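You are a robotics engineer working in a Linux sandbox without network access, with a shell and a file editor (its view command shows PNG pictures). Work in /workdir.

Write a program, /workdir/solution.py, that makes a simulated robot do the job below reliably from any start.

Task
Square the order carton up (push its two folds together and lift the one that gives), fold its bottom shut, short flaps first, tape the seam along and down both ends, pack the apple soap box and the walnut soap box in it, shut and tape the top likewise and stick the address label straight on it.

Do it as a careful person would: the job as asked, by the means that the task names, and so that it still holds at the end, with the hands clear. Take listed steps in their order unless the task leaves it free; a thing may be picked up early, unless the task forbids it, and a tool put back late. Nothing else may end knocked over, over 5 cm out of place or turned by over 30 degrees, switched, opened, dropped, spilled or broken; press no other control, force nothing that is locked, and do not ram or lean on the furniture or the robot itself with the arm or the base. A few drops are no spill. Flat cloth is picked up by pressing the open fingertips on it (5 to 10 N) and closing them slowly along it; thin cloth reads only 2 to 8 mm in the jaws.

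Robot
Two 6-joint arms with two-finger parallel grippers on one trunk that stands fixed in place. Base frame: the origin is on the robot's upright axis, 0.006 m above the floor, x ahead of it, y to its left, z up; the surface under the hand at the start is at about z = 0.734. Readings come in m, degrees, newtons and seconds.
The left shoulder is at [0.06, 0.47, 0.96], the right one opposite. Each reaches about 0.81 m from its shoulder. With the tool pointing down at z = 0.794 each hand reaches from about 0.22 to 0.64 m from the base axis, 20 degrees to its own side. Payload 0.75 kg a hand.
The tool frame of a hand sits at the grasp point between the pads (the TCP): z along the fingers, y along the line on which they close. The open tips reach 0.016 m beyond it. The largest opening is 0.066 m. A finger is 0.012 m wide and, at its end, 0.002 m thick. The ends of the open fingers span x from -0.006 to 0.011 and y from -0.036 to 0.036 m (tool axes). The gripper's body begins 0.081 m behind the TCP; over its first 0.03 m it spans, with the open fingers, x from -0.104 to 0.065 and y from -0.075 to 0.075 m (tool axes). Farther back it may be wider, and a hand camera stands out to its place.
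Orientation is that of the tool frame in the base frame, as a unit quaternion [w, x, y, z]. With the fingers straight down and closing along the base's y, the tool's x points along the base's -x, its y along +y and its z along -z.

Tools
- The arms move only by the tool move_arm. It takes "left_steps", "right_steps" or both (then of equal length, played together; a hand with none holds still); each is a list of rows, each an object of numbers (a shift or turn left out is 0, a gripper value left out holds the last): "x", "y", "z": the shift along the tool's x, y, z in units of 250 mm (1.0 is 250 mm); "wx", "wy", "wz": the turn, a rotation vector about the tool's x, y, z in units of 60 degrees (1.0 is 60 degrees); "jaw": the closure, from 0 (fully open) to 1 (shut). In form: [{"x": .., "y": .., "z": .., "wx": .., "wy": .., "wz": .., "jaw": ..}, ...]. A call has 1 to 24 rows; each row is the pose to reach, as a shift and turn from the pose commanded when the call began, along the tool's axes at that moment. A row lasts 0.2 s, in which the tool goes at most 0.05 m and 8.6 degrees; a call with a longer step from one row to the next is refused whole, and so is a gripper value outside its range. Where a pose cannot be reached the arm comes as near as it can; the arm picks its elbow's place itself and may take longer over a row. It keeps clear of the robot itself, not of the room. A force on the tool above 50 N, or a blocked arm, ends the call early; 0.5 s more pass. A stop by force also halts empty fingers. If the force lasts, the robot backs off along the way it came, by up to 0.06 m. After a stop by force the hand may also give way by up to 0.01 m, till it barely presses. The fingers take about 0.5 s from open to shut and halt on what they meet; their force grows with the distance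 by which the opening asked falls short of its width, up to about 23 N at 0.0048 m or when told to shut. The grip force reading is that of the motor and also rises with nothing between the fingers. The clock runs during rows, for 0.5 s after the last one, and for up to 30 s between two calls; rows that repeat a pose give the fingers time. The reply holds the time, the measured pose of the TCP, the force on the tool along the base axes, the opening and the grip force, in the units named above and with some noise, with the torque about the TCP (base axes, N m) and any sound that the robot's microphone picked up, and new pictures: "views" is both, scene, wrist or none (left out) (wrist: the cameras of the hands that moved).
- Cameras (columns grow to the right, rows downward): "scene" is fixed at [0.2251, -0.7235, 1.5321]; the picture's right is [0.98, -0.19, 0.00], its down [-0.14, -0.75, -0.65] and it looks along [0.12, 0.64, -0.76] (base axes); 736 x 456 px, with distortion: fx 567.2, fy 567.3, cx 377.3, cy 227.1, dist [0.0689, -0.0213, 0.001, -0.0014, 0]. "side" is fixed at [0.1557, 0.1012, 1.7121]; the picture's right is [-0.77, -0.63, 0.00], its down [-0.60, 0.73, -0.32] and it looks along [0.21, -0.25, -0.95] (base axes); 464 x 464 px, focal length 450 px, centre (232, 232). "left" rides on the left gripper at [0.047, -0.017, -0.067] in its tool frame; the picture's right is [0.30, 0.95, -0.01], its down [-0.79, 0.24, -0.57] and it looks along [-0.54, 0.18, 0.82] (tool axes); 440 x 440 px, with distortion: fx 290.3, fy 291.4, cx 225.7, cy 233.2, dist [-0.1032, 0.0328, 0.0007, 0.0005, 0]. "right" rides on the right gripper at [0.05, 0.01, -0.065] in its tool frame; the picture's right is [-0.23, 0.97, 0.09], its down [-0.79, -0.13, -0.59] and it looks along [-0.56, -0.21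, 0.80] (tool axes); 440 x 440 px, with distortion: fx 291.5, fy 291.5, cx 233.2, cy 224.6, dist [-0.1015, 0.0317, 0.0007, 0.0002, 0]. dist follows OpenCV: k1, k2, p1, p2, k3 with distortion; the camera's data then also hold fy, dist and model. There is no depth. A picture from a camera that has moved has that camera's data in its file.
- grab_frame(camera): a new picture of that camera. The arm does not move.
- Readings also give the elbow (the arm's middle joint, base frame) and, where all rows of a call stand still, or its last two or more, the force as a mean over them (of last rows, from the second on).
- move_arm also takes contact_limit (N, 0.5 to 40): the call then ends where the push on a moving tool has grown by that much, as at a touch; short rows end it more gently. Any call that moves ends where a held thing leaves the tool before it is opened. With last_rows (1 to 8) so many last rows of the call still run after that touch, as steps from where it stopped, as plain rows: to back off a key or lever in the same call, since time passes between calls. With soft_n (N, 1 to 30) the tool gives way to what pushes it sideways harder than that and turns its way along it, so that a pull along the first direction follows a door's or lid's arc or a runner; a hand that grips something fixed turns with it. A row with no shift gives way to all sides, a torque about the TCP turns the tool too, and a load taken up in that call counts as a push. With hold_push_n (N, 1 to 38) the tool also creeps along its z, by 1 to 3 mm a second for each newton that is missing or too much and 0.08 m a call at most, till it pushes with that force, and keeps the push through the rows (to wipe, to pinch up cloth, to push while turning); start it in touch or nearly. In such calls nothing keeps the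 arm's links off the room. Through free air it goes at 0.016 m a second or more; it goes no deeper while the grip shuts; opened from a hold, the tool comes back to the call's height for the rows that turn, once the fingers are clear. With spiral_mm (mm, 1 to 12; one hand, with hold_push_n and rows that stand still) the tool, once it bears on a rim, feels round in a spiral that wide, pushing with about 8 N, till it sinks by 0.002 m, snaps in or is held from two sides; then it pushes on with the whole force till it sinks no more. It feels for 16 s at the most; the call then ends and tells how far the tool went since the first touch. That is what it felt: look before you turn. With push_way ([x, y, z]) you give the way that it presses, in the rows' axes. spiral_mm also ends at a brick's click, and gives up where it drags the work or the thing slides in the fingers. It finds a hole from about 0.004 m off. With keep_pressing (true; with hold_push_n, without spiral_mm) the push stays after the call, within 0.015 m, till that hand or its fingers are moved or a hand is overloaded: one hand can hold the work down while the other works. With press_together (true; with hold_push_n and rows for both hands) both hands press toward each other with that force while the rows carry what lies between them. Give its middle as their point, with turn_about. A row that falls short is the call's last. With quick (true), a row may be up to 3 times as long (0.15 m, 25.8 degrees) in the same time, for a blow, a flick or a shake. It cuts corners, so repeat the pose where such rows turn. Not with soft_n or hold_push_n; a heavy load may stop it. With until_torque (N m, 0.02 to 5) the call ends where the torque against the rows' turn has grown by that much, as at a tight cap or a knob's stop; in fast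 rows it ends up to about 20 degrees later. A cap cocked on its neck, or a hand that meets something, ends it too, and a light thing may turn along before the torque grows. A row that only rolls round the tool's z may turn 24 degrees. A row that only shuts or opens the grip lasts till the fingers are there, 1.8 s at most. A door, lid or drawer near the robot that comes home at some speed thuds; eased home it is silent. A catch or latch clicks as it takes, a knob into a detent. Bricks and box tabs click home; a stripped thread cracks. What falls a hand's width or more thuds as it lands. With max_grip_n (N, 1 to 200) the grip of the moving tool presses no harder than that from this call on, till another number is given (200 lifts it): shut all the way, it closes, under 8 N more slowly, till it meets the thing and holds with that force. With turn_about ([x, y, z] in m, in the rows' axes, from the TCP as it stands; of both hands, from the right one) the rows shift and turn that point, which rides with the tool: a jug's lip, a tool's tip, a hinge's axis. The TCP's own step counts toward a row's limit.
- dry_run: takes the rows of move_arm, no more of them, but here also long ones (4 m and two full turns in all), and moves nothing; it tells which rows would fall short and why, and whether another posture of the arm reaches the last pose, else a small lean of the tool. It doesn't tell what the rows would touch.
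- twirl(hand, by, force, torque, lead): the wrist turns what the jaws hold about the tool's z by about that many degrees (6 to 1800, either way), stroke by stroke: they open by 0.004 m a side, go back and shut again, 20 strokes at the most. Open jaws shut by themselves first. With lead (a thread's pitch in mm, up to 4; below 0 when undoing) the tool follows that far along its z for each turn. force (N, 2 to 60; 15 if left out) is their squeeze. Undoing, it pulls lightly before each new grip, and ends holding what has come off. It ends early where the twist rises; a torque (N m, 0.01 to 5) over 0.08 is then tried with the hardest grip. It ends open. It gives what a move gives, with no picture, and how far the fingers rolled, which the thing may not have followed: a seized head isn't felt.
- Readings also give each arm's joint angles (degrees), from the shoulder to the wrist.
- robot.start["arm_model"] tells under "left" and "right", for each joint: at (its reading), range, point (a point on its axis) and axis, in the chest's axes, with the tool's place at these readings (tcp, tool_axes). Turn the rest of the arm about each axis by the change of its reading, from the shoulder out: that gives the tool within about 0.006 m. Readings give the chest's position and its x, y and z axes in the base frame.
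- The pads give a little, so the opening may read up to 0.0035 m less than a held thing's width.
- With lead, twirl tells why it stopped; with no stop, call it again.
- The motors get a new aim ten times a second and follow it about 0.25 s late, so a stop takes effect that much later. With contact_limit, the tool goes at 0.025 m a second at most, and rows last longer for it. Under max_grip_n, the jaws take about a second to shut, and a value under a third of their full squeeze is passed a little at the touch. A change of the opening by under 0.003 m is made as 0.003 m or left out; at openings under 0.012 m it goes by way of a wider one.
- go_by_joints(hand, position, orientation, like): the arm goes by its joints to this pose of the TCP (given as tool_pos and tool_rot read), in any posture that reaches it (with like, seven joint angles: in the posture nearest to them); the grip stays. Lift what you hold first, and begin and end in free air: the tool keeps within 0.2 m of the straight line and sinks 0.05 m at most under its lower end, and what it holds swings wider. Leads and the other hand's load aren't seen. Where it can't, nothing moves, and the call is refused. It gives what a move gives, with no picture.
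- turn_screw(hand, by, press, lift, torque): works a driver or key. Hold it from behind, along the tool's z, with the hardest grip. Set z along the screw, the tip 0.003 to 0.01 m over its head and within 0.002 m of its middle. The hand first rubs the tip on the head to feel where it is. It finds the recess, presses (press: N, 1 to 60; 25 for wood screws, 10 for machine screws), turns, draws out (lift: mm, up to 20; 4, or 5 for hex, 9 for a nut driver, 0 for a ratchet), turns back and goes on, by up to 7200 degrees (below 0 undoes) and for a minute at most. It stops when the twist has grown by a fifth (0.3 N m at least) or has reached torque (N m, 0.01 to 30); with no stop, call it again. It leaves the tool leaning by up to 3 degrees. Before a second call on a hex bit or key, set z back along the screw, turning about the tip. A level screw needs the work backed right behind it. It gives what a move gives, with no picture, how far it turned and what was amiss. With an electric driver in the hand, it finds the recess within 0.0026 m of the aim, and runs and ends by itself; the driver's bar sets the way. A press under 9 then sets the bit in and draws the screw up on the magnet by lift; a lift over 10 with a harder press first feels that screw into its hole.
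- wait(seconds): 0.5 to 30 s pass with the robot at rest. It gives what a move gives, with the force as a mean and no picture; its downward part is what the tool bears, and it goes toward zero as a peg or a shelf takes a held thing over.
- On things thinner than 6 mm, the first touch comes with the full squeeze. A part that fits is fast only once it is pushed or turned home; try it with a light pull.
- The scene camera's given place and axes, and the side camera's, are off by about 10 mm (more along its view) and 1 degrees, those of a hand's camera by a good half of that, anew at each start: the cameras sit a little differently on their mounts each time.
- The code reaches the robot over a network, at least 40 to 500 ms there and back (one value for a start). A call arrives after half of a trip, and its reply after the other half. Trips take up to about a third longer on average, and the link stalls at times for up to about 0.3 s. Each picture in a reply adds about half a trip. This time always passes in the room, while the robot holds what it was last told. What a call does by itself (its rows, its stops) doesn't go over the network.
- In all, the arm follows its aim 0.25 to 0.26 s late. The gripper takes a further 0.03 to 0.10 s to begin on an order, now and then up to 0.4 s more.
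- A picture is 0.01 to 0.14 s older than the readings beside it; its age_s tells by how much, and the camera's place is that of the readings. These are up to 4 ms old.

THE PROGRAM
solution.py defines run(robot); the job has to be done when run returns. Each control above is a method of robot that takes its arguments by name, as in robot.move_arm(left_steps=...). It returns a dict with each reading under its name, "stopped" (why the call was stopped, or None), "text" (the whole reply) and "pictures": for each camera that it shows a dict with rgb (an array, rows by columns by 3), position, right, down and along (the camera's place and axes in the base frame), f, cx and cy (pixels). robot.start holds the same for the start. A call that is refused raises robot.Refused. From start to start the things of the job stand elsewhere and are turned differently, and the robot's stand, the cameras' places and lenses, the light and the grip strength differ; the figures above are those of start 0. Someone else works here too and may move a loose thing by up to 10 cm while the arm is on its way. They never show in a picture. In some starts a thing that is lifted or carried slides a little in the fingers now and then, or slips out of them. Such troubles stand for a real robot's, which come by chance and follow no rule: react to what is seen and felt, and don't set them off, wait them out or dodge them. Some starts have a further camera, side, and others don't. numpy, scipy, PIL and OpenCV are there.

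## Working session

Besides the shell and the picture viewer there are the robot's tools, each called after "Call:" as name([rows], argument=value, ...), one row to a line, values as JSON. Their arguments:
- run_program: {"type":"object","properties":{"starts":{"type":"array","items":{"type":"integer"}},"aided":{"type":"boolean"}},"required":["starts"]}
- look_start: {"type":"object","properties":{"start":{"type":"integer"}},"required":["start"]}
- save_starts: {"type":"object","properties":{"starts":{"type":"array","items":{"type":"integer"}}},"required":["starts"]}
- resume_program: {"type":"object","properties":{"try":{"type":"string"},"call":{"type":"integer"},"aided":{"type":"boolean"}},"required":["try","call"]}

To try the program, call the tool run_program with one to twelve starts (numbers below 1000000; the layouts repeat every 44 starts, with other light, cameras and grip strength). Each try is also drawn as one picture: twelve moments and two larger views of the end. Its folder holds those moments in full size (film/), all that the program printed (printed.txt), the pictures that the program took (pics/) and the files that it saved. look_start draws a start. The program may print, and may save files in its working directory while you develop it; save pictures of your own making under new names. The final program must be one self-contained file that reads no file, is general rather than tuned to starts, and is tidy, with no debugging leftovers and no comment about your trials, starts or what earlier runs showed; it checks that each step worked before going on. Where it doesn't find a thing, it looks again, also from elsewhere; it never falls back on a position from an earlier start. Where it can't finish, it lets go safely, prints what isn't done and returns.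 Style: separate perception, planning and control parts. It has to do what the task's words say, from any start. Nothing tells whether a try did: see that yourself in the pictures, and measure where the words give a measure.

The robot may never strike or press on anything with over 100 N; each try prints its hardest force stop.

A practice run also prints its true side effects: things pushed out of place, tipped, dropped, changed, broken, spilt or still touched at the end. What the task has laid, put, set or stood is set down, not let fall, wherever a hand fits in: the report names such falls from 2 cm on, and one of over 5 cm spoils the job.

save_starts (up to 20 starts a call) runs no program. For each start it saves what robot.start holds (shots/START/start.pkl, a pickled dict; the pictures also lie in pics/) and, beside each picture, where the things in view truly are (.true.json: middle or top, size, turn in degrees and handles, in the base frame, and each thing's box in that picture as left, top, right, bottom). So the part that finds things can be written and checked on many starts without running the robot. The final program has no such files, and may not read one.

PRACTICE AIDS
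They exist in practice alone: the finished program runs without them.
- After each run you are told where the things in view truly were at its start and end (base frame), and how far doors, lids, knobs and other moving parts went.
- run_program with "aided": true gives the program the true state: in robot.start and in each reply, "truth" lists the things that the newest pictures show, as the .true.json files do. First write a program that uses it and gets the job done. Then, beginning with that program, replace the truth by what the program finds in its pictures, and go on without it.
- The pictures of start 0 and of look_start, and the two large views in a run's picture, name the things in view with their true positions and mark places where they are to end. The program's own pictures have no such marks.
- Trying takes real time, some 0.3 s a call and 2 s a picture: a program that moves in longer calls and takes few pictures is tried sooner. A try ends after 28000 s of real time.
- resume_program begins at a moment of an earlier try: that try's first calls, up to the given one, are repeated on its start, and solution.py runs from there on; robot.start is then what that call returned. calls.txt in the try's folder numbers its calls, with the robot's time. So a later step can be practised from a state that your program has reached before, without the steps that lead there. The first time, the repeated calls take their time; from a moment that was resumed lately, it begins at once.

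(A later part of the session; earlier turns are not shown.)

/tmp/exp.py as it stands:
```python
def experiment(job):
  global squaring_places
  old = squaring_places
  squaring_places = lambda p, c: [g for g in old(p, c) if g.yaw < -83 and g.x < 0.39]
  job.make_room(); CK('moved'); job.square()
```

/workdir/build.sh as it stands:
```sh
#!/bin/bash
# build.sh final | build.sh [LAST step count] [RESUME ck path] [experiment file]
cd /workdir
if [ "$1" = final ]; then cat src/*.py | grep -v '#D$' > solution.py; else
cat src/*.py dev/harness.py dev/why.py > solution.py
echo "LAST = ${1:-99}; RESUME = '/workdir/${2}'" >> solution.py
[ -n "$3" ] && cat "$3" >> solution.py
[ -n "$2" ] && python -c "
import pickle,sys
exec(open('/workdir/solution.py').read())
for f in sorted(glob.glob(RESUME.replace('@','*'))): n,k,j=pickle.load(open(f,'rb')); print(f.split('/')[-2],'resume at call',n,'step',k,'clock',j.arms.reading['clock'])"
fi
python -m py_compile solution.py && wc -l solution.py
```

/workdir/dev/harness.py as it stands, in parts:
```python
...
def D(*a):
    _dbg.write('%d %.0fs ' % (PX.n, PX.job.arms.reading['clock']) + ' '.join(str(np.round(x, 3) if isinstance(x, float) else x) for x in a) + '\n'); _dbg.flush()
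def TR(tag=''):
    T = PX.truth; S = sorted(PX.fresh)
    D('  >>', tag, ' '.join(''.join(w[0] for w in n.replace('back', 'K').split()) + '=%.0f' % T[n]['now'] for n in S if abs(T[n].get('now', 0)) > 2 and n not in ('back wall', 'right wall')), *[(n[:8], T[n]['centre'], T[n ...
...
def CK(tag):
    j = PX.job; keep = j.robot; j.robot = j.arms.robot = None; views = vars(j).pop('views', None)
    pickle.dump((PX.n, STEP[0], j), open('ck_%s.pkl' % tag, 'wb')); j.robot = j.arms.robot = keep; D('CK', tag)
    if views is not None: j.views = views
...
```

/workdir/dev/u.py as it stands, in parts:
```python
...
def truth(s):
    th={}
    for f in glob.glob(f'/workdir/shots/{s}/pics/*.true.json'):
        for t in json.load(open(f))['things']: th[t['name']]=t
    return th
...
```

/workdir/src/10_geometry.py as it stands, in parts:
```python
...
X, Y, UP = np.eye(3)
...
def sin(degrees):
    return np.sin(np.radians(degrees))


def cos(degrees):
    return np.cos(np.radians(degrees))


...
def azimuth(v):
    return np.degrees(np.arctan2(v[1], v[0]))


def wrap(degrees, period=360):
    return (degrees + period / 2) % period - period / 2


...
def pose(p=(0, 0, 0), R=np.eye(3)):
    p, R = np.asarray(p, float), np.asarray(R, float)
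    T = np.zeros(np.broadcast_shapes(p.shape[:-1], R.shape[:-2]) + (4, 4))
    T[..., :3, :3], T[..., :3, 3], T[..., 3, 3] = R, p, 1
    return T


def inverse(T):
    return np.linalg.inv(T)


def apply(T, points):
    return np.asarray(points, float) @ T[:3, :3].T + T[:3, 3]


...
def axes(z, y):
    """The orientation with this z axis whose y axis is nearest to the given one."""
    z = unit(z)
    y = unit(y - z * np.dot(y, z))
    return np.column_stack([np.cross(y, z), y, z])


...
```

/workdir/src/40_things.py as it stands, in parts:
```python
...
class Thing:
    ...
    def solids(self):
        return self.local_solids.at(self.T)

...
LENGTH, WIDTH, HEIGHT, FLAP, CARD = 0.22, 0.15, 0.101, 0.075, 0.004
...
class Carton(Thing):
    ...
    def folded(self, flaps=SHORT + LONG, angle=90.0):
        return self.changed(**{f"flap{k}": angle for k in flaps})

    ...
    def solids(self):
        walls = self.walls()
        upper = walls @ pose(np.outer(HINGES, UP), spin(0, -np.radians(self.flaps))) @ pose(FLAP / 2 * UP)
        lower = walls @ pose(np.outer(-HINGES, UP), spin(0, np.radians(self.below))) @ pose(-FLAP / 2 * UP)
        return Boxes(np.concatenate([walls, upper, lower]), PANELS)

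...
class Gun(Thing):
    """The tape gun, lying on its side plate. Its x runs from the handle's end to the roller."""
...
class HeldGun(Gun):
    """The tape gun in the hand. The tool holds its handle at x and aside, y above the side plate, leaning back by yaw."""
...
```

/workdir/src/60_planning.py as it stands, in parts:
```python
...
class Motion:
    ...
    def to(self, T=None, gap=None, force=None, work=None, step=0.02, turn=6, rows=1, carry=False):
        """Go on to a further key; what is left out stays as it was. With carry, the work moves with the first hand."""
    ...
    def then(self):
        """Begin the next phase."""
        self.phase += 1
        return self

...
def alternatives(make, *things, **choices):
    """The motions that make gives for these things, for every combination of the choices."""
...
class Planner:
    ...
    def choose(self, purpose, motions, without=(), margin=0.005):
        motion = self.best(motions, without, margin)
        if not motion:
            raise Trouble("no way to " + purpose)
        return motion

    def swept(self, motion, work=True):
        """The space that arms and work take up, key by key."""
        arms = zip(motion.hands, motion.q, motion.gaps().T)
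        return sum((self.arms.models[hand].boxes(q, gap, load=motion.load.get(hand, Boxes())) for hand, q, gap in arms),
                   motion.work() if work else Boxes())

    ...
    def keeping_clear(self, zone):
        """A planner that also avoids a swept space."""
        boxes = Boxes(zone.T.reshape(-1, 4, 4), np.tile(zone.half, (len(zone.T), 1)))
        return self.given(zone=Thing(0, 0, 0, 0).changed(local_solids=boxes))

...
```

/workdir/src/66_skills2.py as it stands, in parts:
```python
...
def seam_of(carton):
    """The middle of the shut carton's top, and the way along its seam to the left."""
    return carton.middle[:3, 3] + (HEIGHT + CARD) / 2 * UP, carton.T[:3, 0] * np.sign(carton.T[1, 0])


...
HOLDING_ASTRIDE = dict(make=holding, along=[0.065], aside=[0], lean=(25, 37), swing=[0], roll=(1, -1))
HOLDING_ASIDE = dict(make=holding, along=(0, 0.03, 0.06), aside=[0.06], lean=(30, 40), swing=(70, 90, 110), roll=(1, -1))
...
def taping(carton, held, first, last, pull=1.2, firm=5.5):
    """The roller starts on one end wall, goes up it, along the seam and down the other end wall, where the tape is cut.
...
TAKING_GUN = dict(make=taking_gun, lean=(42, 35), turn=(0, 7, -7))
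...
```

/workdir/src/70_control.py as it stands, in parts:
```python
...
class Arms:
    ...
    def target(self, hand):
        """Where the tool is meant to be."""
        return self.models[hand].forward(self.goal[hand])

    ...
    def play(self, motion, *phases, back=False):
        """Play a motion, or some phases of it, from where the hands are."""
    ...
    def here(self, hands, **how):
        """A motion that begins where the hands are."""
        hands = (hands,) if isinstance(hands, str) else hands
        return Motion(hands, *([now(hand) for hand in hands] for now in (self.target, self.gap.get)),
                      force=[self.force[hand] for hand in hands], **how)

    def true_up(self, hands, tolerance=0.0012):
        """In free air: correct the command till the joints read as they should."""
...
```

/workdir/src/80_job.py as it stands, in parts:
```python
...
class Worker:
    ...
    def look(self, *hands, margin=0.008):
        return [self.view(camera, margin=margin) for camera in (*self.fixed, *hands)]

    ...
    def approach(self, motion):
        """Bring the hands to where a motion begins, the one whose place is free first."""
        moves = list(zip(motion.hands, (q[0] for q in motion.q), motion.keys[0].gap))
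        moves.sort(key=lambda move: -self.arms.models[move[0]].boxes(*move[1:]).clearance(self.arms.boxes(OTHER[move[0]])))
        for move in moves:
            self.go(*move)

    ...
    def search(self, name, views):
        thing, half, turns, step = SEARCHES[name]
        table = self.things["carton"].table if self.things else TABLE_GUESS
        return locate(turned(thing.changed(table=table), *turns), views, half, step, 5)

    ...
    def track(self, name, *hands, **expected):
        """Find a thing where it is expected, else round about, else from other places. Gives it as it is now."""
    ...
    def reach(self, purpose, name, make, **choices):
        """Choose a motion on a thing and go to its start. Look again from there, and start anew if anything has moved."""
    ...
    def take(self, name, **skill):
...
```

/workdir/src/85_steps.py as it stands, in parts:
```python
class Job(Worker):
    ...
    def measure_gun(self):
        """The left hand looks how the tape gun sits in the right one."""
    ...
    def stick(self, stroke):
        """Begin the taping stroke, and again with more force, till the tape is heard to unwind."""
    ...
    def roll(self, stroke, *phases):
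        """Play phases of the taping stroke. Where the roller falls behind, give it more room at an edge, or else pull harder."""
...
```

```bash
cd /workdir && grep -n "^class Gun" -A 62 src/40_things.py; ls dev; cat dev/lib.py | head -60
```

```text
180:class Gun(Thing):
181-    """The tape gun, lying on its side plate. Its x runs from the handle's end to the roller."""
182-
183-    tint, tinted = ((-3, -0.7), (-0.9, 0.3), (0, 9)), 0  # it is glossy, and known by its shape
184-    roll, roller = np.array([(0.0393, 0.0104, 0.029), (0.141, -0.049, 0.029)])
185-    hold, drag = (-0.05, -0.0173, 0.018), 3.0
186-    breadth, gap, squeeze, weight = 0.022, 0.05, 200, 3.5
187-    handle = Boxes.spanning((-0.152, -0.022, -0.0285, -0.0061, 0.015, 0.041))
188-    local_solids = (Boxes(pose(roll - 0.003 * UP, spin(2, np.radians([0, 60, 120]))), np.array([(0.047, 0.027, 0.025)] * 3))
189-                    + handle + Boxes.spanning((0.11, 0.152, -0.06, -0.022, 0, 0.053)))
190-    local_outline = Outline.joined([Outline.circle(roll + 0.0235 * UP, 0.0535, 40), Outline.circle(roll + 0.0245 * UP, 0.0371, 36),
191-                                    Outline.circle(roll + 0.028 * UP, 0.0138, 10), Outline.circle(roller + 0.027 * UP, 0.0125, 10),
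192-                                    Outline.box(handle.half[0], 0.006).at(handle.T[0])])
193-
194-    def patches(self):
195-        """On the red handle and the red hub."""
196-        return Outline.joined([Outline.line((-0.145, -0.0175, 0.035), (-0.05, -0.0175, 0.035), 8),
197-                               Outline.circle(self.roll + 0.025 * UP, 0.022, 8)]).at(self.T).points
198-
199-
200-class HeldGun(Gun):
201-    """The tape gun in the hand. The tool holds its handle at x and aside, y above the side plate, leaning back by yaw."""
202-
203-    tool, aside = np.eye(4), -0.0173
204-
205-    def __init__(self, yaw):
206-        self.x, self.y, self.yaw = -0.038, 0.029, yaw
207-
208-    @property
209-    def grip(self):
210-        return pose((self.x, self.aside, self.y), axes(leaning(-X, self.yaw), -Y))
211-
212-    @property
213-    def T(self):
214-        return self.tool @ inverse(self.grip)
base0.py
base1.py
cal0.py
cal1.py
cal2.py
cal3.pkl
cal3.py
cal4.py
cal5.pkl
cal7.pkl
calls.py
calt.py
col.py
d.sh
e.sh
exp_core.py
final_111.py
find1.py
folds.py
g.sh
harness.py
jumps.py
kfit.py
lag.py
layouts.pkl
layouts.py
lib.py
m.sh
maps.py
mock.py
mock0.py
mock_more.py
mockbot.py
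mockck.py
mockmove.py
mont.py
moves.py
p.sh
plan.py
proof.py
rect.py
s.py
s.sh
sub.py
t.sh
t1.py
t2.py
tapeprof.py
th0.py
th1.py
top.py
u.py
u.sh
v.py
why.py
import os; os.environ["OMP_NUM_THREADS"]=os.environ["OPENBLAS_NUM_THREADS"]="1"
import sys,glob; sys.path.insert(0,'/workdir/dev')
import pickle,json,time
from u import truth,start
for f in sorted(glob.glob('/workdir/src/*.py')): exec(compile(open(f).read(),f,'exec'))
np.set_printoptions(precision=4, suppress=True, linewidth=220)
def out(n,im): cv2.imwrite('/workdir/pics/'+n+'.png',im[:,:,::-1])
def mkview(cam,pic,rd): return View(cam,pic,{h:np.radians(np.delete(rd[h+'_joint angles'],2)) for h in HANDS},{h:rd[h+'_finger_gap'] for h in HANDS})
def dots(v,*sets,sc=2):
    im=cv2.resize(v.rgb,None,fx=sc,fy=sc,interpolation=cv2.INTER_CUBIC); m=cv2.resize((~v.clear).astype(np.uint8),im.shape[1::-1],interpolation=cv2.INTER_NEAREST)>0; im[m,2]=im[m,2]//2+90
    for P,col in zip(sets,((0,255,0),(0,128,255),(255,255,0))):
        for u in v.project(P):
            if abs(u).max()<3000: cv2.circle(im,tuple((((u+.5)*sc-.5)*8).astype(int)),9,col,-1,cv2.LINE_AA,3)
    return im
def grid(ims,cols,n='m'):
    h=max(i.shape[0] for i in ims); w=max(i.shape[1] for i in ims); W=np.zeros((h*((len(ims)+cols-1)//cols),w*cols,3),np.uint8)
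    for k,i in enumerate(ims): W[h*(k//cols):h*(k//cols)+i.shape[0],w*(k%cols):w*(k%cols)+i.shape[1]]=i
    out(n,W)
def readlog(run):
    L=[]
    with open(glob.glob(f'/workdir/runs/{run}*/log.pkl')[0] if '_' not in str(run) else f'/workdir/runs/{run}/log.pkl','rb') as f:
        while True:
            try: L.append(pickle.load(f))
            except EOFError: return L
def logview(e,x=None):
    cal=Calibration(e['cams']); cal.seats=e.get('seats') or cal.seats; cal.adopt(e['cal'] if x is None else x); v=mkview(e['cam'],dict(e['pic'],rgb=cv2.imdecode(e['pic']['rgb'],1)),e['read']); v.n=e['n']
    v.truth={t['name'].replace('order carton ',''):t for t in e['truth'] or []}; v.cal=cal; v.things={}; v.force=e['force']
    for n,(c,d) in e['things'].items(): t=v.things[n]=object.__new__(globals()[c]); vars(t).update(d)
    return cal.prepare(v)
def logviews(run,a=0,b=9999): return [logview(e) for e in readlog(run) if 'cam' in e and a<=e['n']<=b]
def over(v,*things,size=400,pad=25):
    im=v.rgb.copy(); im[~v.clear,2]=im[~v.clear,2]//2+70; P=np.vstack([t.outline().points[v.sees(t.outline(),t.solids())] for t in things]); u=v.project(P)
    lo,hi=np.clip(u.min(0)-pad,0,v.size-60).astype(int),np.clip(u.max(0)+pad,60,v.size).astype(int); sc=size/(hi-lo).max()
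    im=cv2.warpAffine(im,np.array([[sc,0,-sc*lo[0]],[0,sc,-sc*lo[1]]]),(size,size),flags=cv2.INTER_CUBIC)
    for p in (u-lo)*sc:
        if abs(p).max()<3000: cv2.circle(im,tuple((p*8).astype(int)),7,(0,255,0),-1,cv2.LINE_AA,3)
    return im
import types; sys.modules['sol']=sys.modules[__name__]
exec(open('/workdir/dev/why.py').read())
def D(*a): print(*a)
def loadck(p): return pickle.load(open(glob.glob('/workdir/runs/'+p.replace('/','*/ck_')+'.pkl')[0],'rb'))[2]
def state(s,k=None):
    import mock,__main__; __main__.MJob=mock.MJob
    return pickle.load(open(f'/tmp/mock_{s}_{k}.pkl' if k else f'/tmp/fail_{s}.pkl','rb'))
def truegun(t,guess):
    from scipy.optimize import least_squares
    H=np.array([-.0935,-.0173,0.]); c=np.array(t['centre']); h=np.array(t['handles'][0])
    def res(r):
        R=guess[:3,:3]@Rotation.from_rotvec(r).as_matrix()
        return np.r_[(c+R@H-h)*1e3/.4,(np.degrees(np.arccos(R[2,2]))-t.get('tilt',0))/.3,np.hypot(*R[:2,0])*wrap(azimuth(R[:,0])-t['yaw'])/.3,r]
    R=guess[:3,:3]@Rotation.from_rotvec(least_squares(res,np.zeros(3)).x).as_matrix()
    return pose(c-R@[0,0,.029],R)
```

```bash
cd /workdir && cat > dev/x_tape.py <<'EOF'

def truegun(t,guess):
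    from scipy.optimize import least_squares
    H=np.array([-.0935,-.0173,0.]); c=np.array(t['centre']); h=np.array(t['handles'][0])
    def res(r):
        R=guess[:3,:3]@Rotation.from_rotvec(r).as_matrix()
        return np.r_[(c+R@H-h)*1e3/.4,(np.degrees(np.arccos(R[2,2]))-t.get('tilt',0))/.3,np.hypot(*R[:2,0])*wrap(azimuth(R[:,0])-t['yaw'])/.3,r]
    R=guess[:3,:3]@Rotation.from_rotvec(least_squares(res,np.zeros(3)).x).as_matrix()
    return pose(c-R@[0,0,.029],R)
def WHERE(job, tag=''):
    job.look(); top, a = seam_of(job.things['carton']); A = np.array([a, UP, np.cross(UP, a)])
    G = job.arms.pose('right') @ inverse(job.held.grip); W = job.arms.target('right') @ inverse(job.held.grip); o = []
    for T in (W, G) + ((truegun(PX.truth['red tape gun'], G),) if 'red tape gun' in PX.fresh else ()):
        o += [(A @ (apply(T, Gun.roller) - top) * 1e3).round(), '%.0f' % np.degrees(np.arctan2(-T[2, 0], -T[:3, 0] @ a))]
    D('  @', tag, *o, job.arms.heard); job.arms.heard = ''
def upto2(self):
    self.take("gun", **TAKING_GUN)
    _, gun, grip = self.carried["right"]
    self.gun_home, self.held = self.gun_home or gun, HeldGun(np.degrees(np.arcsin(grip[0, 2])))
    self.approach(self.stroke())
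    self.arms.true_up(["right"])
    self.measure_gun()
    astride = self.reach("hold the flaps down", "carton", **HOLDING_ASTRIDE)
    self.arms.play(astride, 0)
    self.things["carton"] = self.things["carton"].folded()
    carton = self.track("carton", "left")
    stroke = self.stroke("left")
    beside = self.planner.keeping_clear(self.planner.swept(stroke, work=False))
    aside = beside.choose("hold the carton", alternatives(carton=[carton], **HOLDING_ASIDE), ["carton", "right"], margin=0)
    WHERE(self, 'start')
    self.stick(stroke)
    self.roll(stroke, 1, 2)
    self.look("left"); TR()
    self.arms.play(astride, 1)
    self.approach(aside)
    self.arms.true_up(["left"])
    self.arms.play(aside, 0)
    self.sc, self.ac = stroke.choice, aside.choice
    CK('mid')
EOF
cat dev/x_tape.py > /tmp/exp.py; cat >> /tmp/exp.py <<'EOF'
def experiment(job):
    if not hasattr(job, 'sc'): upto2(job)
    motion = taping(**job.sc); WHERE(job); D({k: v for k, v in job.sc.items() if np.isscalar(v)})
    D([(n, t['centre'], t['size'], t.get('yaw')) for n, t in PX.truth.items() if 'wall' in n or 'carton' in n])
    job.arms.play(motion, 3); WHERE(job, 3)
    keys = [k for k in motion.keys if k.phase == 4]
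    for i, key in enumerate(keys):
        m = copy.copy(motion); m.keys = [key]; job.arms.play(m); WHERE(job, i)
EOF
mkdir -p runs/gap_start104 runs/gap_start109 runs/gap_start119; cp runs/100_start104/ck_long5.pkl runs/gap_start104/; cp runs/100_start109/ck_long5.pkl runs/gap_start109/; cp runs/107_start119/ck_long5.pkl runs/gap_start119/; mv runs/gap_start1* /workdir/dev/; ./build.sh 0 'dev/gap_start@/ck_long5.pkl' /tmp/exp.py
```

```text
gap_start104 resume at call 261 step 5 clock 449.2
gap_start109 resume at call 264 step 5 clock 503.2
gap_start119 resume at call 268 step 5 clock 509.6
2939 solution.py
```

Call:
resume_program(try="107_start119", call=268, aided=true)

```text
start 119: the program ran to its end; ended at 599 s after 51 calls; force stops 0; side effects: order box back bottom is still touched; order gun is still touched; picture: runs/112_start119/film.png
truly, at the start (base frame, m): order carton middle [0.44, -0.243, 0.74], turned -76.0 degrees; apple soap box middle [0.512, -0.03, 0.753], turned -91.0 degrees; order carton inside top [0.397, -0.254, 0.817], turned -76.0 degrees; walnut soap box middle [0.416, 0.011, 0.753], turned 173.0 degrees; address label middle [0.504, 0.138, 0.814], turned -67.0 degrees; order carton back wall middle [0.478, -0.388, 0.749], turned to 178.0 degrees (shut 90.0, open 0.0); order carton back bottom flap middle [0.391, -0.41, 0.749], turned to 0.0 degrees (shut 90.0, open 0.0); order carton back top flap middle [0.564, -0.366, 0.749], turned to 0.0 degrees (shut 90.0, open 0.0); order carton front bottom flap middle [0.354, -0.265, 0.74], turned to 0.0 degrees (shut 90.0, open 0.0); label feeder middle [0.528, 0.148, 0.776], turned -67.0 degrees; order carton left wall middle [0.432, -0.209, 0.747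], turned to 2.0 degrees (shut 90.0, open 0.0); order carton left bottom flap middle [0.349, -0.23, 0.747], turned to 0.0 degrees (shut 90.0, open 0.0); order carton front top flap middle [0.526, -0.221, 0.74], turned to 0.0 degrees (shut 90.0, open 0.0); order carton left top flap middle [0.514, -0.188, 0.747], turned to 0.0 degrees (shut 90.0, open 0.0); red tape gun middle [0.521, -0.608, 0.767], turned 51.0 degrees; carton leaflet middle [0.815, -0.232, 0.871], turned -80.0 degrees
truly, at the end (base frame, m): order carton middle [0.342, -0.159, 0.865], turned -40.0 degrees; apple soap box middle [0.514, 0.31, 0.753], turned -89.0 degrees; order carton inside top [0.391, -0.101, 0.909], turned -40.0 degrees; walnut soap box middle [0.36, 0.349, 0.753], turned -142.0 degrees; address label middle [0.504, 0.138, 0.814], turned -67.0 degrees; red tape gun middle [0.43, -0.138, 1.074], turned -26.0 degrees; order carton back bottom flap middle [0.421, -0.076, 0.915], turned to 90.4 degrees (shut 90.0, open 0.0); order carton left bottom flap middle [0.337, -0.056, 0.91], turned to 93.0 degrees (shut 90.0, open 0.0); order carton back wall middle [0.446, -0.046, 0.865], turned to 92.5 degrees (shut 90.0, open 0.0); order carton left wall middle [0.309, -0.03, 0.865], turned to 87.5 degrees (shut 90.0, open 0.0); order carton front bottom flap middle [0.366, -0.13, 0.915], turned to 90.4 degrees (shut 90.0, open 0.0); order carton right bottom flap middle [0.451, -0.149, 0.909], turned to 93.2 degrees (shut 90.0, open 0.0); order carton back top flap middle [0.446, -0.046, 0.776], turned to -0.6 degrees (shut 90.0, open 0.0); order carton left top flap middle [0.309, -0.03, 0.78], turned to 0.0 degrees (shut 90.0, open 0.0); order carton right wall middle [0.479, -0.175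, 0.865], turned to 87.5 degrees (shut 90.0, open 0.0); order carton front top flap middle [0.343, -0.158, 0.776], turned to 2.5 degrees (shut 90.0, open 0.0)
truly, parts that move: order carton back wall turns from 90 (shut) to 0 (open) degrees: 178 at the start, 45 to 178 on the way, 92.5 at the end; order carton back bottom flap turns from 90 (shut) to 0 (open) degrees: 0 at the start, 0 to 90.4 on the way, 90.4 at the end; order carton back top flap turns from 90 (shut) to 0 (open) degrees: 0 at the start, -1.2 to 3.5 on the way, -0.6 at the end; order carton front bottom flap turns from 90 (shut) to 0 (open) degrees: 0 at the start, 0 to 90.4 on the way, 90.4 at the end; order carton left wall turns from 90 (shut) to 0 (open) degrees: 2 at the start, 2 to 135 on the way, 87.5 at the end; order carton left bottom flap turns from 90 (shut) to 0 (open) degrees: 0 at the start, 0 to 155.9 on the way, 93 at the end; order carton front top flap turns from 90 (shut) to 0 (open) degrees: 0 at the start, -2 to 3.1 on the way, 2.5 at the end; order carton left top flap turns from 90 (shut) to 0 (open) degrees: 0 at the start, 0 to 0 on the way, 0 at the end
FAILED in step 5 KeyError('size')
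clock 598 calls 319 cpu 4 MB 241
```

```bash
cd /workdir && sed -i "s/t\['size'\], t.get('yaw'))/t.get('yaw'))/" /tmp/exp.py && tail -22 runs/112_start119/dbg.txt | cut -c1-220; ./build.sh 0 'runs/112_start@/ck_mid.pkl' /tmp/exp.py
```

```text
288 550s hold the flaps down {'along': 0.065, 'aside': 0, 'lean': 25, 'swing': 0, 'roll': 1} 0.312
292 555s   see carton {'x': 0.396, 'y': -0.102, 'yaw': 140.0, 'table': 0.74, 'corner': 87.7, 'flap0': 54.5, 'flap1': 91.9, 'flap2': 53.4, 'flap3': 94.2} agr [(0.51, 148), (0.65, 201), (0.48, 205)] res 0.89 err [ 1. -0.  
300 565s   see carton {'x': 0.391, 'y': -0.103, 'yaw': 140.0, 'table': 0.74, 'corner': 87.5, 'flap0': 89.6, 'flap1': 89.6, 'flap2': 89.3, 'flap3': 89.3} agr [(0.54, 115), (0.73, 172), (0.46, 75)] res 0.99 err [-2.  1.  0
302 565s   @ start [-161.  -57.  -40.] 90 [-162.  -56.  -41.] 90 [-162.  -54.  -42.] 89 NoneNoneNoneNoneNoneNoneNoneNoneNoneNoneNoneNoneNoneNoneNoneNoneNoneNoneNoneNoneNoneNoneNoneNoneNoneNoneNoneNoneNoneNoneNoneNoneNone
305 570s !  rip
306 574s !  rip
307 580s   roller 1 [-87.  18.  -2.] behind -0.009 pull 1.2
308 580s !  rip, rip, rip
308 585s   roller 2 [-16.  15.   2.] behind -0.004 pull 1.2
311 585s   >>  Kbf=90 fbf=90 ftf=3 lbf=93 lw=88 rbf=93 ('order ca', [0.341, -0.16, 0.865], -40.0, 90)
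317 598s CK mid
319 598s   @  [-20.  13.  -0.] 85 [-15.  16.   2.] 86 [-14.  12.  -1.] 86 rip, rip, ripNoneNoneNoneNoneNoneNone
319 598s {'pull': 1.2, 'first': 90, 'last': 28, 'firm': 5.5}
319 598s Traceback (most recent call last):
  File "solution.py", line 2833, in run
    if 'experiment' in globals(): experiment(job)
                                  ~~~~~~~~~~^^^^^
  File "solution.py", line 2935, in experiment
    D([(n, t['centre'], t['size'], t.get('yaw')) for n, t in PX.truth.items() if 'wall' in n or 'carton' in n])
                        ~^^^^^^^^
KeyError: 'size'

112_start119 resume at call 317 step 5 clock 597.8
2939 solution.py
```

Call:
resume_program(try="112_start119", call=317, aided=true)

```text
start 119: the program ran to its end; ended at 619 s after 18 calls; force stops 0; side effects: order box back bottom is still touched; order gun is still touched; picture: runs/113_start119/film.png
truly, at the start (base frame, m): order carton middle [0.44, -0.243, 0.74], turned -76.0 degrees; apple soap box middle [0.512, -0.03, 0.753], turned -91.0 degrees; order carton inside top [0.397, -0.254, 0.817], turned -76.0 degrees; walnut soap box middle [0.416, 0.011, 0.753], turned 173.0 degrees; address label middle [0.504, 0.138, 0.814], turned -67.0 degrees; order carton back wall middle [0.478, -0.388, 0.749], turned to 178.0 degrees (shut 90.0, open 0.0); order carton back bottom flap middle [0.391, -0.41, 0.749], turned to 0.0 degrees (shut 90.0, open 0.0); order carton back top flap middle [0.564, -0.366, 0.749], turned to 0.0 degrees (shut 90.0, open 0.0); order carton front bottom flap middle [0.354, -0.265, 0.74], turned to 0.0 degrees (shut 90.0, open 0.0); label feeder middle [0.528, 0.148, 0.776], turned -67.0 degrees; order carton left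 wall middle [0.432, -0.209, 0.747], turned to 2.0 degrees (shut 90.0, open 0.0); order carton left bottom flap middle [0.349, -0.23, 0.747], turned to 0.0 degrees (shut 90.0, open 0.0); order carton front top flap middle [0.526, -0.221, 0.74], turned to 0.0 degrees (shut 90.0, open 0.0); order carton left top flap middle [0.514, -0.188, 0.747], turned to 0.0 degrees (shut 90.0, open 0.0); red tape gun middle [0.521, -0.608, 0.767], turned 51.0 degrees; carton leaflet middle [0.815, -0.232, 0.871], turned -80.0 degrees
truly, at the end (base frame, m): order carton middle [0.342, -0.159, 0.865], turned -40.0 degrees; apple soap box middle [0.514, 0.31, 0.753], turned -89.0 degrees; order carton inside top [0.392, -0.1, 0.909], turned -40.0 degrees; walnut soap box middle [0.36, 0.349, 0.753], turned -142.0 degrees; address label middle [0.504, 0.138, 0.814], turned -67.0 degrees; red tape gun middle [0.226, 0.04, 0.97], turned -41.0 degrees; order carton left bottom flap middle [0.337, -0.056, 0.91], turned to 93.0 degrees (shut 90.0, open 0.0); order carton back bottom flap middle [0.422, -0.075, 0.915], turned to 90.4 degrees (shut 90.0, open 0.0); order carton back wall middle [0.446, -0.046, 0.865], turned to 92.5 degrees (shut 90.0, open 0.0); order carton left wall middle [0.309, -0.03, 0.865], turned to 87.5 degrees (shut 90.0, open 0.0); order carton front bottom flap middle [0.367, -0.13, 0.915], turned to 90.4 degrees (shut 90.0, open 0.0); order carton right bottom flap middle [0.451, -0.149, 0.909], turned to 93.2 degrees (shut 90.0, open 0.0); order carton back top flap middle [0.446, -0.046, 0.776], turned to -0.2 degrees (shut 90.0, open 0.0); order carton left top flap middle [0.309, -0.03, 0.78], turned to 0.0 degrees (shut 90.0, open 0.0); order carton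 right wall middle [0.48, -0.175, 0.865], turned to 87.5 degrees (shut 90.0, open 0.0); order carton front top flap middle [0.343, -0.158, 0.776], turned to 2.1 degrees (shut 90.0, open 0.0)
truly, parts that move: order carton back wall turns from 90 (shut) to 0 (open) degrees: 178 at the start, 92.5 to 178 on the way, 92.5 at the end; order carton back bottom flap turns from 90 (shut) to 0 (open) degrees: 0 at the start, 0 to 90.4 on the way, 90.4 at the end; order carton back top flap turns from 90 (shut) to 0 (open) degrees: 0 at the start, -1.2 to 0.9 on the way, -0.2 at the end; order carton front bottom flap turns from 90 (shut) to 0 (open) degrees: 0 at the start, 0 to 90.4 on the way, 90.4 at the end; order carton left wall turns from 90 (shut) to 0 (open) degrees: 2 at the start, 2 to 87.5 on the way, 87.5 at the end; order carton left bottom flap turns from 90 (shut) to 0 (open) degrees: 0 at the start, 0 to 93 on the way, 93 at the end; order carton front top flap turns from 90 (shut) to 0 (open) degrees: 0 at the start, 0 to 3.1 on the way, 2.1 at the end; order carton left top flap turns from 90 (shut) to 0 (open) degrees: 0 at the start, 0 to 0 on the way, 0 at the end
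clock 618 calls 335 cpu 1 MB 121
```

```bash
cd /workdir && sed 's/None//g' runs/113_start119/dbg.txt | cut -c1-420
```

```text
319 598s   @  [-20.  13.  -0.] 85 [-15.  16.   2.] 86 [-14.  12.  -1.] 86 rip, rip, rip
319 598s {'pull': 1.2, 'first': 90, 'last': 28, 'firm': 5.5}
319 598s [('order carton', [0.342, -0.159, 0.865], -40.0), ('back wall', [0.446, -0.046, 0.865], ), ('left wall', [0.309, -0.03, 0.865], ), ('right wall', [0.479, -0.175, 0.865], )]
320 598s !  rip, rip, rip, rip
323 609s   @ 3 [140. -14.   0.] 28 [141. -15.   1.] 28 [138. -18.  -1.] 28 rip, rip, rip, rip
326 610s   @ 0 [138. -15.  -0.] 28 [141. -17.   1.] 28 [137. -19.   0.] 28 
329 613s   @ 1 [127. -16.   0.] 28 [127. -17.   1.] 28 [123. -20.   1.] 28 
330 613s !  rip
332 615s   @ 2 [127. -24.  -0.] 28 [122. -23.   2.] 27 [123. -34.  -1.] 31 rip
333 615s !  rip
335 618s   @ 3 [126. -54.   0.] 28 [120. -50.   4.] 27 [123. -63.  -1.] 32 rip
```

```bash
cd /workdir && grep -l "one piece" runs/{09[4-9],10*,11*}_start*/printed.txt; cat dev/x_tape.py > /tmp/exp.py; cat >> /tmp/exp.py <<'EOF'
def experiment(job):
    carton, held = job.sc['carton'], job.held; pull = 1.2
    (top, ahead), end, grip, solids = seam_of(carton), LENGTH / 2 + CARD, held.grip, carton.folded().solids()
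    def key(along, down, facing, slope, press=0.0, drag=pull, clear=0.0):
        def direction(degrees):
            return cos(degrees) * ahead + sin(degrees) * UP
        R = axes(np.cross(UP, ahead), direction(slope + 90))
        gun = pose(top + along * ahead - down * UP + (0.0125 + clear) * direction(facing) - R @ Gun.roller, R)
        return dict(T=gun @ grip, force=drag * direction(facing - 90) - press * direction(facing), work=solids)
    def go(tag, *ks):
        m = job.arms.here('right')
        for k in ks: m.to(**k, rows=5)
        job.arms.play(m); WHERE(job, tag)
    x = -0.02
    for d in (0.033, 0.039, 0.045):
        go('up', key(x, 0, 90, 80), key(x, -0.008, 90, 80))
        x += d
        go('on', key(x, -0.008, 90, 80))
        go('press %d' % (d * 1e3), key(x, 0, 90, 80), key(x, 0, 90, 80, 5.5))
EOF
./build.sh 0 'runs/112_start@/ck_mid.pkl' /tmp/exp.py
```

```text
112_start119 resume at call 317 step 5 clock 597.8
2950 solution.py
```

Call:
resume_program(try="112_start119", call=317, aided=true)

```text
start 119: the program ran to its end; ended at 629 s after 27 calls; force stops 0; side effects: order box back bottom is still touched; order gun is still touched; picture: runs/114_start119/film.png
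truly, at the start (base frame, m): order carton middle [0.44, -0.243, 0.74], turned -76.0 degrees; apple soap box middle [0.512, -0.03, 0.753], turned -91.0 degrees; order carton inside top [0.397, -0.254, 0.817], turned -76.0 degrees; walnut soap box middle [0.416, 0.011, 0.753], turned 173.0 degrees; address label middle [0.504, 0.138, 0.814], turned -67.0 degrees; order carton back wall middle [0.478, -0.388, 0.749], turned to 178.0 degrees (shut 90.0, open 0.0); order carton back bottom flap middle [0.391, -0.41, 0.749], turned to 0.0 degrees (shut 90.0, open 0.0); order carton back top flap middle [0.564, -0.366, 0.749], turned to 0.0 degrees (shut 90.0, open 0.0); order carton front bottom flap middle [0.354, -0.265, 0.74], turned to 0.0 degrees (shut 90.0, open 0.0); label feeder middle [0.528, 0.148, 0.776], turned -67.0 degrees; order carton left wall middle [0.432, -0.209, 0.747], turned to 2.0 degrees (shut 90.0, open 0.0); order carton left bottom flap middle [0.349, -0.23, 0.747], turned to 0.0 degrees (shut 90.0, open 0.0); order carton front top flap middle [0.526, -0.221, 0.74], turned to 0.0 degrees (shut 90.0, open 0.0); order carton left top flap middle [0.514, -0.188, 0.747], turned to 0.0 degrees (shut 90.0, open 0.0); red tape gun middle [0.521, -0.608, 0.767], turned 51.0 degrees; carton leaflet middle [0.815, -0.232, 0.871], turned -80.0 degrees
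truly, at the end (base frame, m): order carton middle [0.342, -0.159, 0.865], turned -40.0 degrees; apple soap box middle [0.514, 0.31, 0.753], turned -89.0 degrees; order carton inside top [0.392, -0.1, 0.909], turned -40.0 degrees; walnut soap box middle [0.36, 0.349, 0.753], turned -142.0 degrees; address label middle [0.504, 0.138, 0.814], turned -67.0 degrees; red tape gun middle [0.322, -0.048, 1.065], turned -46.0 degrees; order carton left bottom flap middle [0.337, -0.056, 0.91], turned to 93.0 degrees (shut 90.0, open 0.0); order carton back bottom flap middle [0.422, -0.075, 0.915], turned to 90.4 degrees (shut 90.0, open 0.0); order carton back wall middle [0.446, -0.046, 0.865], turned to 92.5 degrees (shut 90.0, open 0.0); order carton left wall middle [0.309, -0.03, 0.865], turned to 87.5 degrees (shut 90.0, open 0.0); order carton front bottom flap middle [0.367, -0.13, 0.915], turned to 90.4 degrees (shut 90.0, open 0.0); order carton right bottom flap middle [0.452, -0.149, 0.909], turned to 93.2 degrees (shut 90.0, open 0.0); order carton back top flap middle [0.446, -0.046, 0.776], turned to -0.1 degrees (shut 90.0, open 0.0); order carton left top flap middle [0.309, -0.03, 0.78], turned to 0.0 degrees (shut 90.0, open 0.0); order carton right wall middle [0.48, -0.175, 0.865], turned to 87.5 degrees (shut 90.0, open 0.0); order carton front top flap middle [0.343, -0.158, 0.776], turned to 1.9 degrees (shut 90.0, open 0.0)
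truly, parts that move: order carton back wall turns from 90 (shut) to 0 (open) degrees: 178 at the start, 92.5 to 178 on the way, 92.5 at the end; order carton back bottom flap turns from 90 (shut) to 0 (open) degrees: 0 at the start, 0 to 90.4 on the way, 90.4 at the end; order carton back top flap turns from 90 (shut) to 0 (open) degrees: 0 at the start, -0.6 to 0 on the way, -0.1 at the end; order carton front bottom flap turns from 90 (shut) to 0 (open) degrees: 0 at the start, 0 to 90.4 on the way, 90.4 at the end; order carton left wall turns from 90 (shut) to 0 (open) degrees: 2 at the start, 2 to 87.5 on the way, 87.5 at the end; order carton left bottom flap turns from 90 (shut) to 0 (open) degrees: 0 at the start, 0 to 93 on the way, 93 at the end; order carton front top flap turns from 90 (shut) to 0 (open) degrees: 0 at the start, 0 to 2.5 on the way, 1.9 at the end; order carton left top flap turns from 90 (shut) to 0 (open) degrees: 0 at the start, 0 to 0 on the way, 0 at the end
clock 628 calls 344 cpu 1 MB 122
```

```bash
cd /workdir && sed 's/None//g' runs/114_start119/dbg.txt | grep -v '!' | cut -c1-420
```

```text
320 601s   @ up [-20.  20.  -0.] 80 [-10.  25.  -0.] 81 [-9. 24. -2.] 81 rip, rip, rip
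323 604s   @ on [13. 20.  0.] 80 [24. 20.  1.] 81 [23. 17. -4.] 81 
326 607s   @ press 33 [13. 12. -0.] 80 [21. 15. -5.] 81 [22. 12. -6.] 81 rip
329 611s   @ up [13. 20. -0.] 80 [23. 20.  1.] 81 [25. 18. -0.] 82 
332 614s   @ on [52. 20. -0.] 80 [61. 20.  1.] 81 [62. 18. -4.] 81 
335 617s   @ press 39 [52. 12.  0.] 80 [59. 16. -4.] 81 [60. 12. -5.] 81 rip
338 621s   @ up [52. 20. -0.] 80 [61. 18. -0.] 81 [62. 17. -4.] 81 
341 625s   @ on [97. 20.  0.] 80 [105.  20.   2.] 81 [107.  18.  -1.] 81 
344 628s   @ press 45 [97. 13.  0.] 80 [117.   5.   5.] 82 [120.   1.   5.] 83 
```

```bash
cd /workdir && python - <<'EOF'
import glob,re,numpy as np
R={1:[],2:[],3:[],4:[]}
for f in sorted(glob.glob('runs/*_start*/dbg.txt')):
    n=int(f.split('/')[1][:3])
    if n<94 or n>111: continue
    step=None
    for l in open(f):
        m=re.search(r'===== (\d+)',l)
        if m: step=int(m.group(1))
        m=re.search(r'roller (\d) \[(.*?)\] behind (\S+) pull (\S+)',l)
        if m: R[int(m.group(1))].append([step]+[float(x) for x in m.group(2).split()]+[float(m.group(3))*1e3,float(m.group(4))])
np.set_printoptions(suppress=True,precision=1)
for k,v in R.items():
    v=np.array(v)
    for s in (5,10):
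        print(k,s,(v[:,0]==s).sum()); print(np.percentile(v[v[:,0]==s][:,1:],[0,10,50,90,100],axis=0).T)
EOF
```

```text
1 5 44
[[-89.  -88.  -85.  -84.  -82. ]
 [ 14.   15.   17.5  19.7  22. ]
 [ -5.   -4.   -3.   -1.   -1. ]
 [-13.  -12.  -10.   -8.   -7. ]
 [  1.2   1.2   1.2   1.2   1.2]]
1 10 35
[[-89.  -88.  -86.  -84.  -82. ]
 [ 14.   15.   17.   19.   20. ]
 [ -5.   -4.   -2.    0.    1. ]
 [-14.  -11.  -10.   -8.   -7. ]
 [  1.2   1.2   1.2   1.2   1.2]]
2 5 44
[[-22.  -19.  -17.  -13.3 -13. ]
 [ 13.   15.   18.   20.   22. ]
 [ -2.    0.    1.    3.    4. ]
 [ -7.   -6.7  -3.   -1.    2. ]
 [  1.2   1.2   1.2   1.2   1.2]]
2 10 35
[[-22.  -20.  -17.  -15.  -13. ]
 [ 13.   14.   16.   19.   22. ]
 [ -2.   -1.    1.    3.    4. ]
 [ -7.   -5.   -3.   -0.    2. ]
 [  1.2   1.2   1.2   1.2   1.2]]
3 5 44
[[138.  139.  141.  143.  144. ]
 [-20.  -18.  -16.5 -14.3 -13. ]
 [ -1.    0.    1.    2.7   3. ]
 [ -6.   -4.   -2.5  -0.3   1. ]
 [  1.2   1.2   1.2   1.2   1.2]]
3 10 35
[[135.  138.  140.  142.6 145. ]
 [-23.  -19.  -16.  -15.  -14. ]
 [ -2.   -1.    2.    5.6   6. ]
 [ -9.   -5.   -2.   -1.    0. ]
 [  1.2   1.2   1.2   1.2   1.2]]
4 5 49
[[115.  119.8 127.  132.2 134. ]
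 [-55.  -53.  -51.  -49.  -46. ]
 [  0.    2.    4.    6.    7. ]
 [ -1.    1.    3.    5.    8. ]
 [  1.2   1.2   1.2   1.3   2.5]]
4 10 38
[[121.  123.7 128.  131.3 133. ]
 [-52.  -45.3 -43.  -41.  -40. ]
 [  1.    2.    5.    8.3   9. ]
 [ -6.    0.7   3.    5.    6. ]
 [  1.2   1.2   1.2   1.2   1.8]]
```

```bash
cd /workdir && cat dev/e.sh; dev/e.sh <<'EOF'
sub(66,"""key(0.018 - end, -0.005, 90, first), rows=4).then()
    motion.to(**key(0.02 - end, 0, 90, first), rows=2).to(**key(0.022 - end, 0, 90, first, firm), rows=5)""",
"""key(0.014 - end, -0.005, 90, first), rows=4).then()
    motion.to(**key(0.015 - end, 0, 90, first), rows=2).to(**key(0.016 - end, 0, 90, first, firm), rows=5)""")
sub(66,"""key(end + 0.014, 0.014, 0, last), rows=5).then()
    motion.to(**key(end + 0.012, 0.015, 0, last)).to(**key(end, 0.016, 0, last, 0.5), rows=4)
    motion.to(**key(end, 0.024, 0, last, firm), rows=6)""","""key(end + 0.014, 0.008, 0, last), rows=5).then()
    motion.to(**key(end + 0.012, 0.008, 0, last)).to(**key(end, 0.008, 0, last, 0.5), rows=4)
    motion.to(**key(end, 0.009, 0, last, firm), rows=6)""")
EOF
cat dev/x_tape.py > /tmp/exp.py; cat >> /tmp/exp.py <<'EOF'
def experiment(job):
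    if not hasattr(job, 'sc'): upto2(job)
    motion = taping(**job.sc); WHERE(job)
    keys = [k for k in motion.keys if k.phase in (3, 4)]
    for i, ks in enumerate([keys[:7]] + [[k] for k in keys[7:]]):
        m = copy.copy(motion); m.keys = ks; job.arms.play(m); WHERE(job, i)
    job.arms.play(motion, 5); WHERE(job, 'cut')
EOF
./build.sh 0 'runs/112_start@/ck_mid.pkl' /tmp/exp.py
```

```text
#!/bin/bash
cd /workdir/dev && python -c "from sub import *; import sys; exec(sys.stdin.read())"
112_start119 resume at call 317 step 5 clock 597.8
2938 solution.py
```

Call:
resume_program(try="112_start119", call=317, aided=true)

```text
start 119: the program ran to its end; ended at 632 s after 38 calls; force stops 0; side effects: order box back bottom is still touched; order gun is still touched; picture: runs/115_start119/film.png
truly, at the start (base frame, m): order carton middle [0.44, -0.243, 0.74], turned -76.0 degrees; apple soap box middle [0.512, -0.03, 0.753], turned -91.0 degrees; order carton inside top [0.397, -0.254, 0.817], turned -76.0 degrees; walnut soap box middle [0.416, 0.011, 0.753], turned 173.0 degrees; address label middle [0.504, 0.138, 0.814], turned -67.0 degrees; order carton back wall middle [0.478, -0.388, 0.749], turned to 178.0 degrees (shut 90.0, open 0.0); order carton back bottom flap middle [0.391, -0.41, 0.749], turned to 0.0 degrees (shut 90.0, open 0.0); order carton back top flap middle [0.564, -0.366, 0.749], turned to 0.0 degrees (shut 90.0, open 0.0); order carton front bottom flap middle [0.354, -0.265, 0.74], turned to 0.0 degrees (shut 90.0, open 0.0); label feeder middle [0.528, 0.148, 0.776], turned -67.0 degrees; order carton left wall middle [0.432, -0.209, 0.747], turned to 2.0 degrees (shut 90.0, open 0.0); order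 carton left bottom flap middle [0.349, -0.23, 0.747], turned to 0.0 degrees (shut 90.0, open 0.0); order carton front top flap middle [0.526, -0.221, 0.74], turned to 0.0 degrees (shut 90.0, open 0.0); order carton left top flap middle [0.514, -0.188, 0.747], turned to 0.0 degrees (shut 90.0, open 0.0); red tape gun middle [0.521, -0.608, 0.767], turned 51.0 degrees; carton leaflet middle [0.815, -0.232, 0.871], turned -80.0 degrees
truly, at the end (base frame, m): order carton middle [0.342, -0.159, 0.865], turned -40.0 degrees; apple soap box middle [0.514, 0.31, 0.753], turned -89.0 degrees; order carton inside top [0.392, -0.1, 0.909], turned -40.0 degrees; walnut soap box middle [0.36, 0.349, 0.753], turned -142.0 degrees; address label middle [0.504, 0.138, 0.814], turned -67.0 degrees; red tape gun middle [0.27, 0.003, 1.011], turned -37.0 degrees; order carton left bottom flap middle [0.337, -0.056, 0.91], turned to 93.0 degrees (shut 90.0, open 0.0); order carton back bottom flap middle [0.422, -0.075, 0.915], turned to 90.4 degrees (shut 90.0, open 0.0); order carton back wall middle [0.447, -0.046, 0.865], turned to 92.5 degrees (shut 90.0, open 0.0); order carton left wall middle [0.309, -0.03, 0.865], turned to 87.5 degrees (shut 90.0, open 0.0); order carton front bottom flap middle [0.367, -0.13, 0.915], turned to 90.3 degrees (shut 90.0, open 0.0); order carton right bottom flap middle [0.452, -0.149, 0.909], turned to 93.2 degrees (shut 90.0, open 0.0); order carton back top flap middle [0.446, -0.046, 0.776], turned to 0.0 degrees (shut 90.0, open 0.0); order carton left top flap middle [0.309, -0.03, 0.78], turned to 0.0 degrees (shut 90.0, open 0.0); order carton right wall middle [0.48, -0.175, 0.865], turned to 87.5 degrees (shut 90.0, open 0.0);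 order carton front top flap middle [0.343, -0.158, 0.776], turned to 1.9 degrees (shut 90.0, open 0.0)
truly, parts that move: order carton back wall turns from 90 (shut) to 0 (open) degrees: 178 at the start, 92.5 to 178 on the way, 92.5 at the end; order carton back bottom flap turns from 90 (shut) to 0 (open) degrees: 0 at the start, 0 to 90.4 on the way, 90.4 at the end; order carton back top flap turns from 90 (shut) to 0 (open) degrees: 0 at the start, -0.6 to 0 on the way, 0 at the end; order carton front bottom flap turns from 90 (shut) to 0 (open) degrees: 0 at the start, 0 to 90.4 on the way, 90.3 at the end; order carton left wall turns from 90 (shut) to 0 (open) degrees: 2 at the start, 2 to 87.5 on the way, 87.5 at the end; order carton left bottom flap turns from 90 (shut) to 0 (open) degrees: 0 at the start, 0 to 93 on the way, 93 at the end; order carton front top flap turns from 90 (shut) to 0 (open) degrees: 0 at the start, 0 to 2.5 on the way, 1.9 at the end; order carton left top flap turns from 90 (shut) to 0 (open) degrees: 0 at the start, 0 to 0 on the way, 0 at the end
clock 631 calls 355 cpu 1 MB 121
```

```bash
cd /workdir && sed 's/None//g' runs/115_start119/dbg.txt | grep -v '!' | cut -c1-420
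```

```text
319 598s   @  [-20.  13.  -0.] 85 [-15.  16.   2.] 86 [-14.  12.  -1.] 86 rip, rip, rip
322 604s   @ 0 [84. 12. -0.] 35 [90.  6.  4.] 36 [79. 13.  1.] 31 rip, rip, rip
325 606s   @ 1 [99. 12.  0.] 28 [106.   4.   4.] 29 [95. 13. -1.] 24 rip
328 608s   @ 2 [114.  12.   0.] 28 [122.   7.   2.] 29 [120.   4.   1.] 29 
331 610s   @ 3 [122.  15.   0.] 28 [126.  13.   1.] 28 [124.  12.  -2.] 29 
334 613s   @ 4 [140.   6.   0.] 28 [140.   4.   2.] 28 [137.   2.  -0.] 28 
337 615s   @ 5 [140.  -8.   0.] 28 [140. -11.   1.] 28 [137. -13.  -2.] 28 
340 617s   @ 6 [138.  -8.   0.] 28 [141. -10.   1.] 28 [137. -12.   1.] 28 
343 619s   @ 7 [127.  -8.  -0.] 28 [126. -10.   1.] 28 [124. -14.  -1.] 29 
346 622s   @ 8 [126.  -9.   0.] 28 [121.  -8.   4.] 27 [123. -19.  -0.] 32 rip
349 624s   @ 9 [126. -31.  -0.] 28 [120. -28.   4.] 27 [123. -42.  -2.] 32 rip
352 627s   @ 10 [126. -54.   0.] 28 [121. -50.   3.] 27 [122. -63.  -3.] 31 
355 631s   @ cut [126. -54.  -0.] 56 [121. -44.  -1.] 54 [128. -52.  -5.] 58 snap
```

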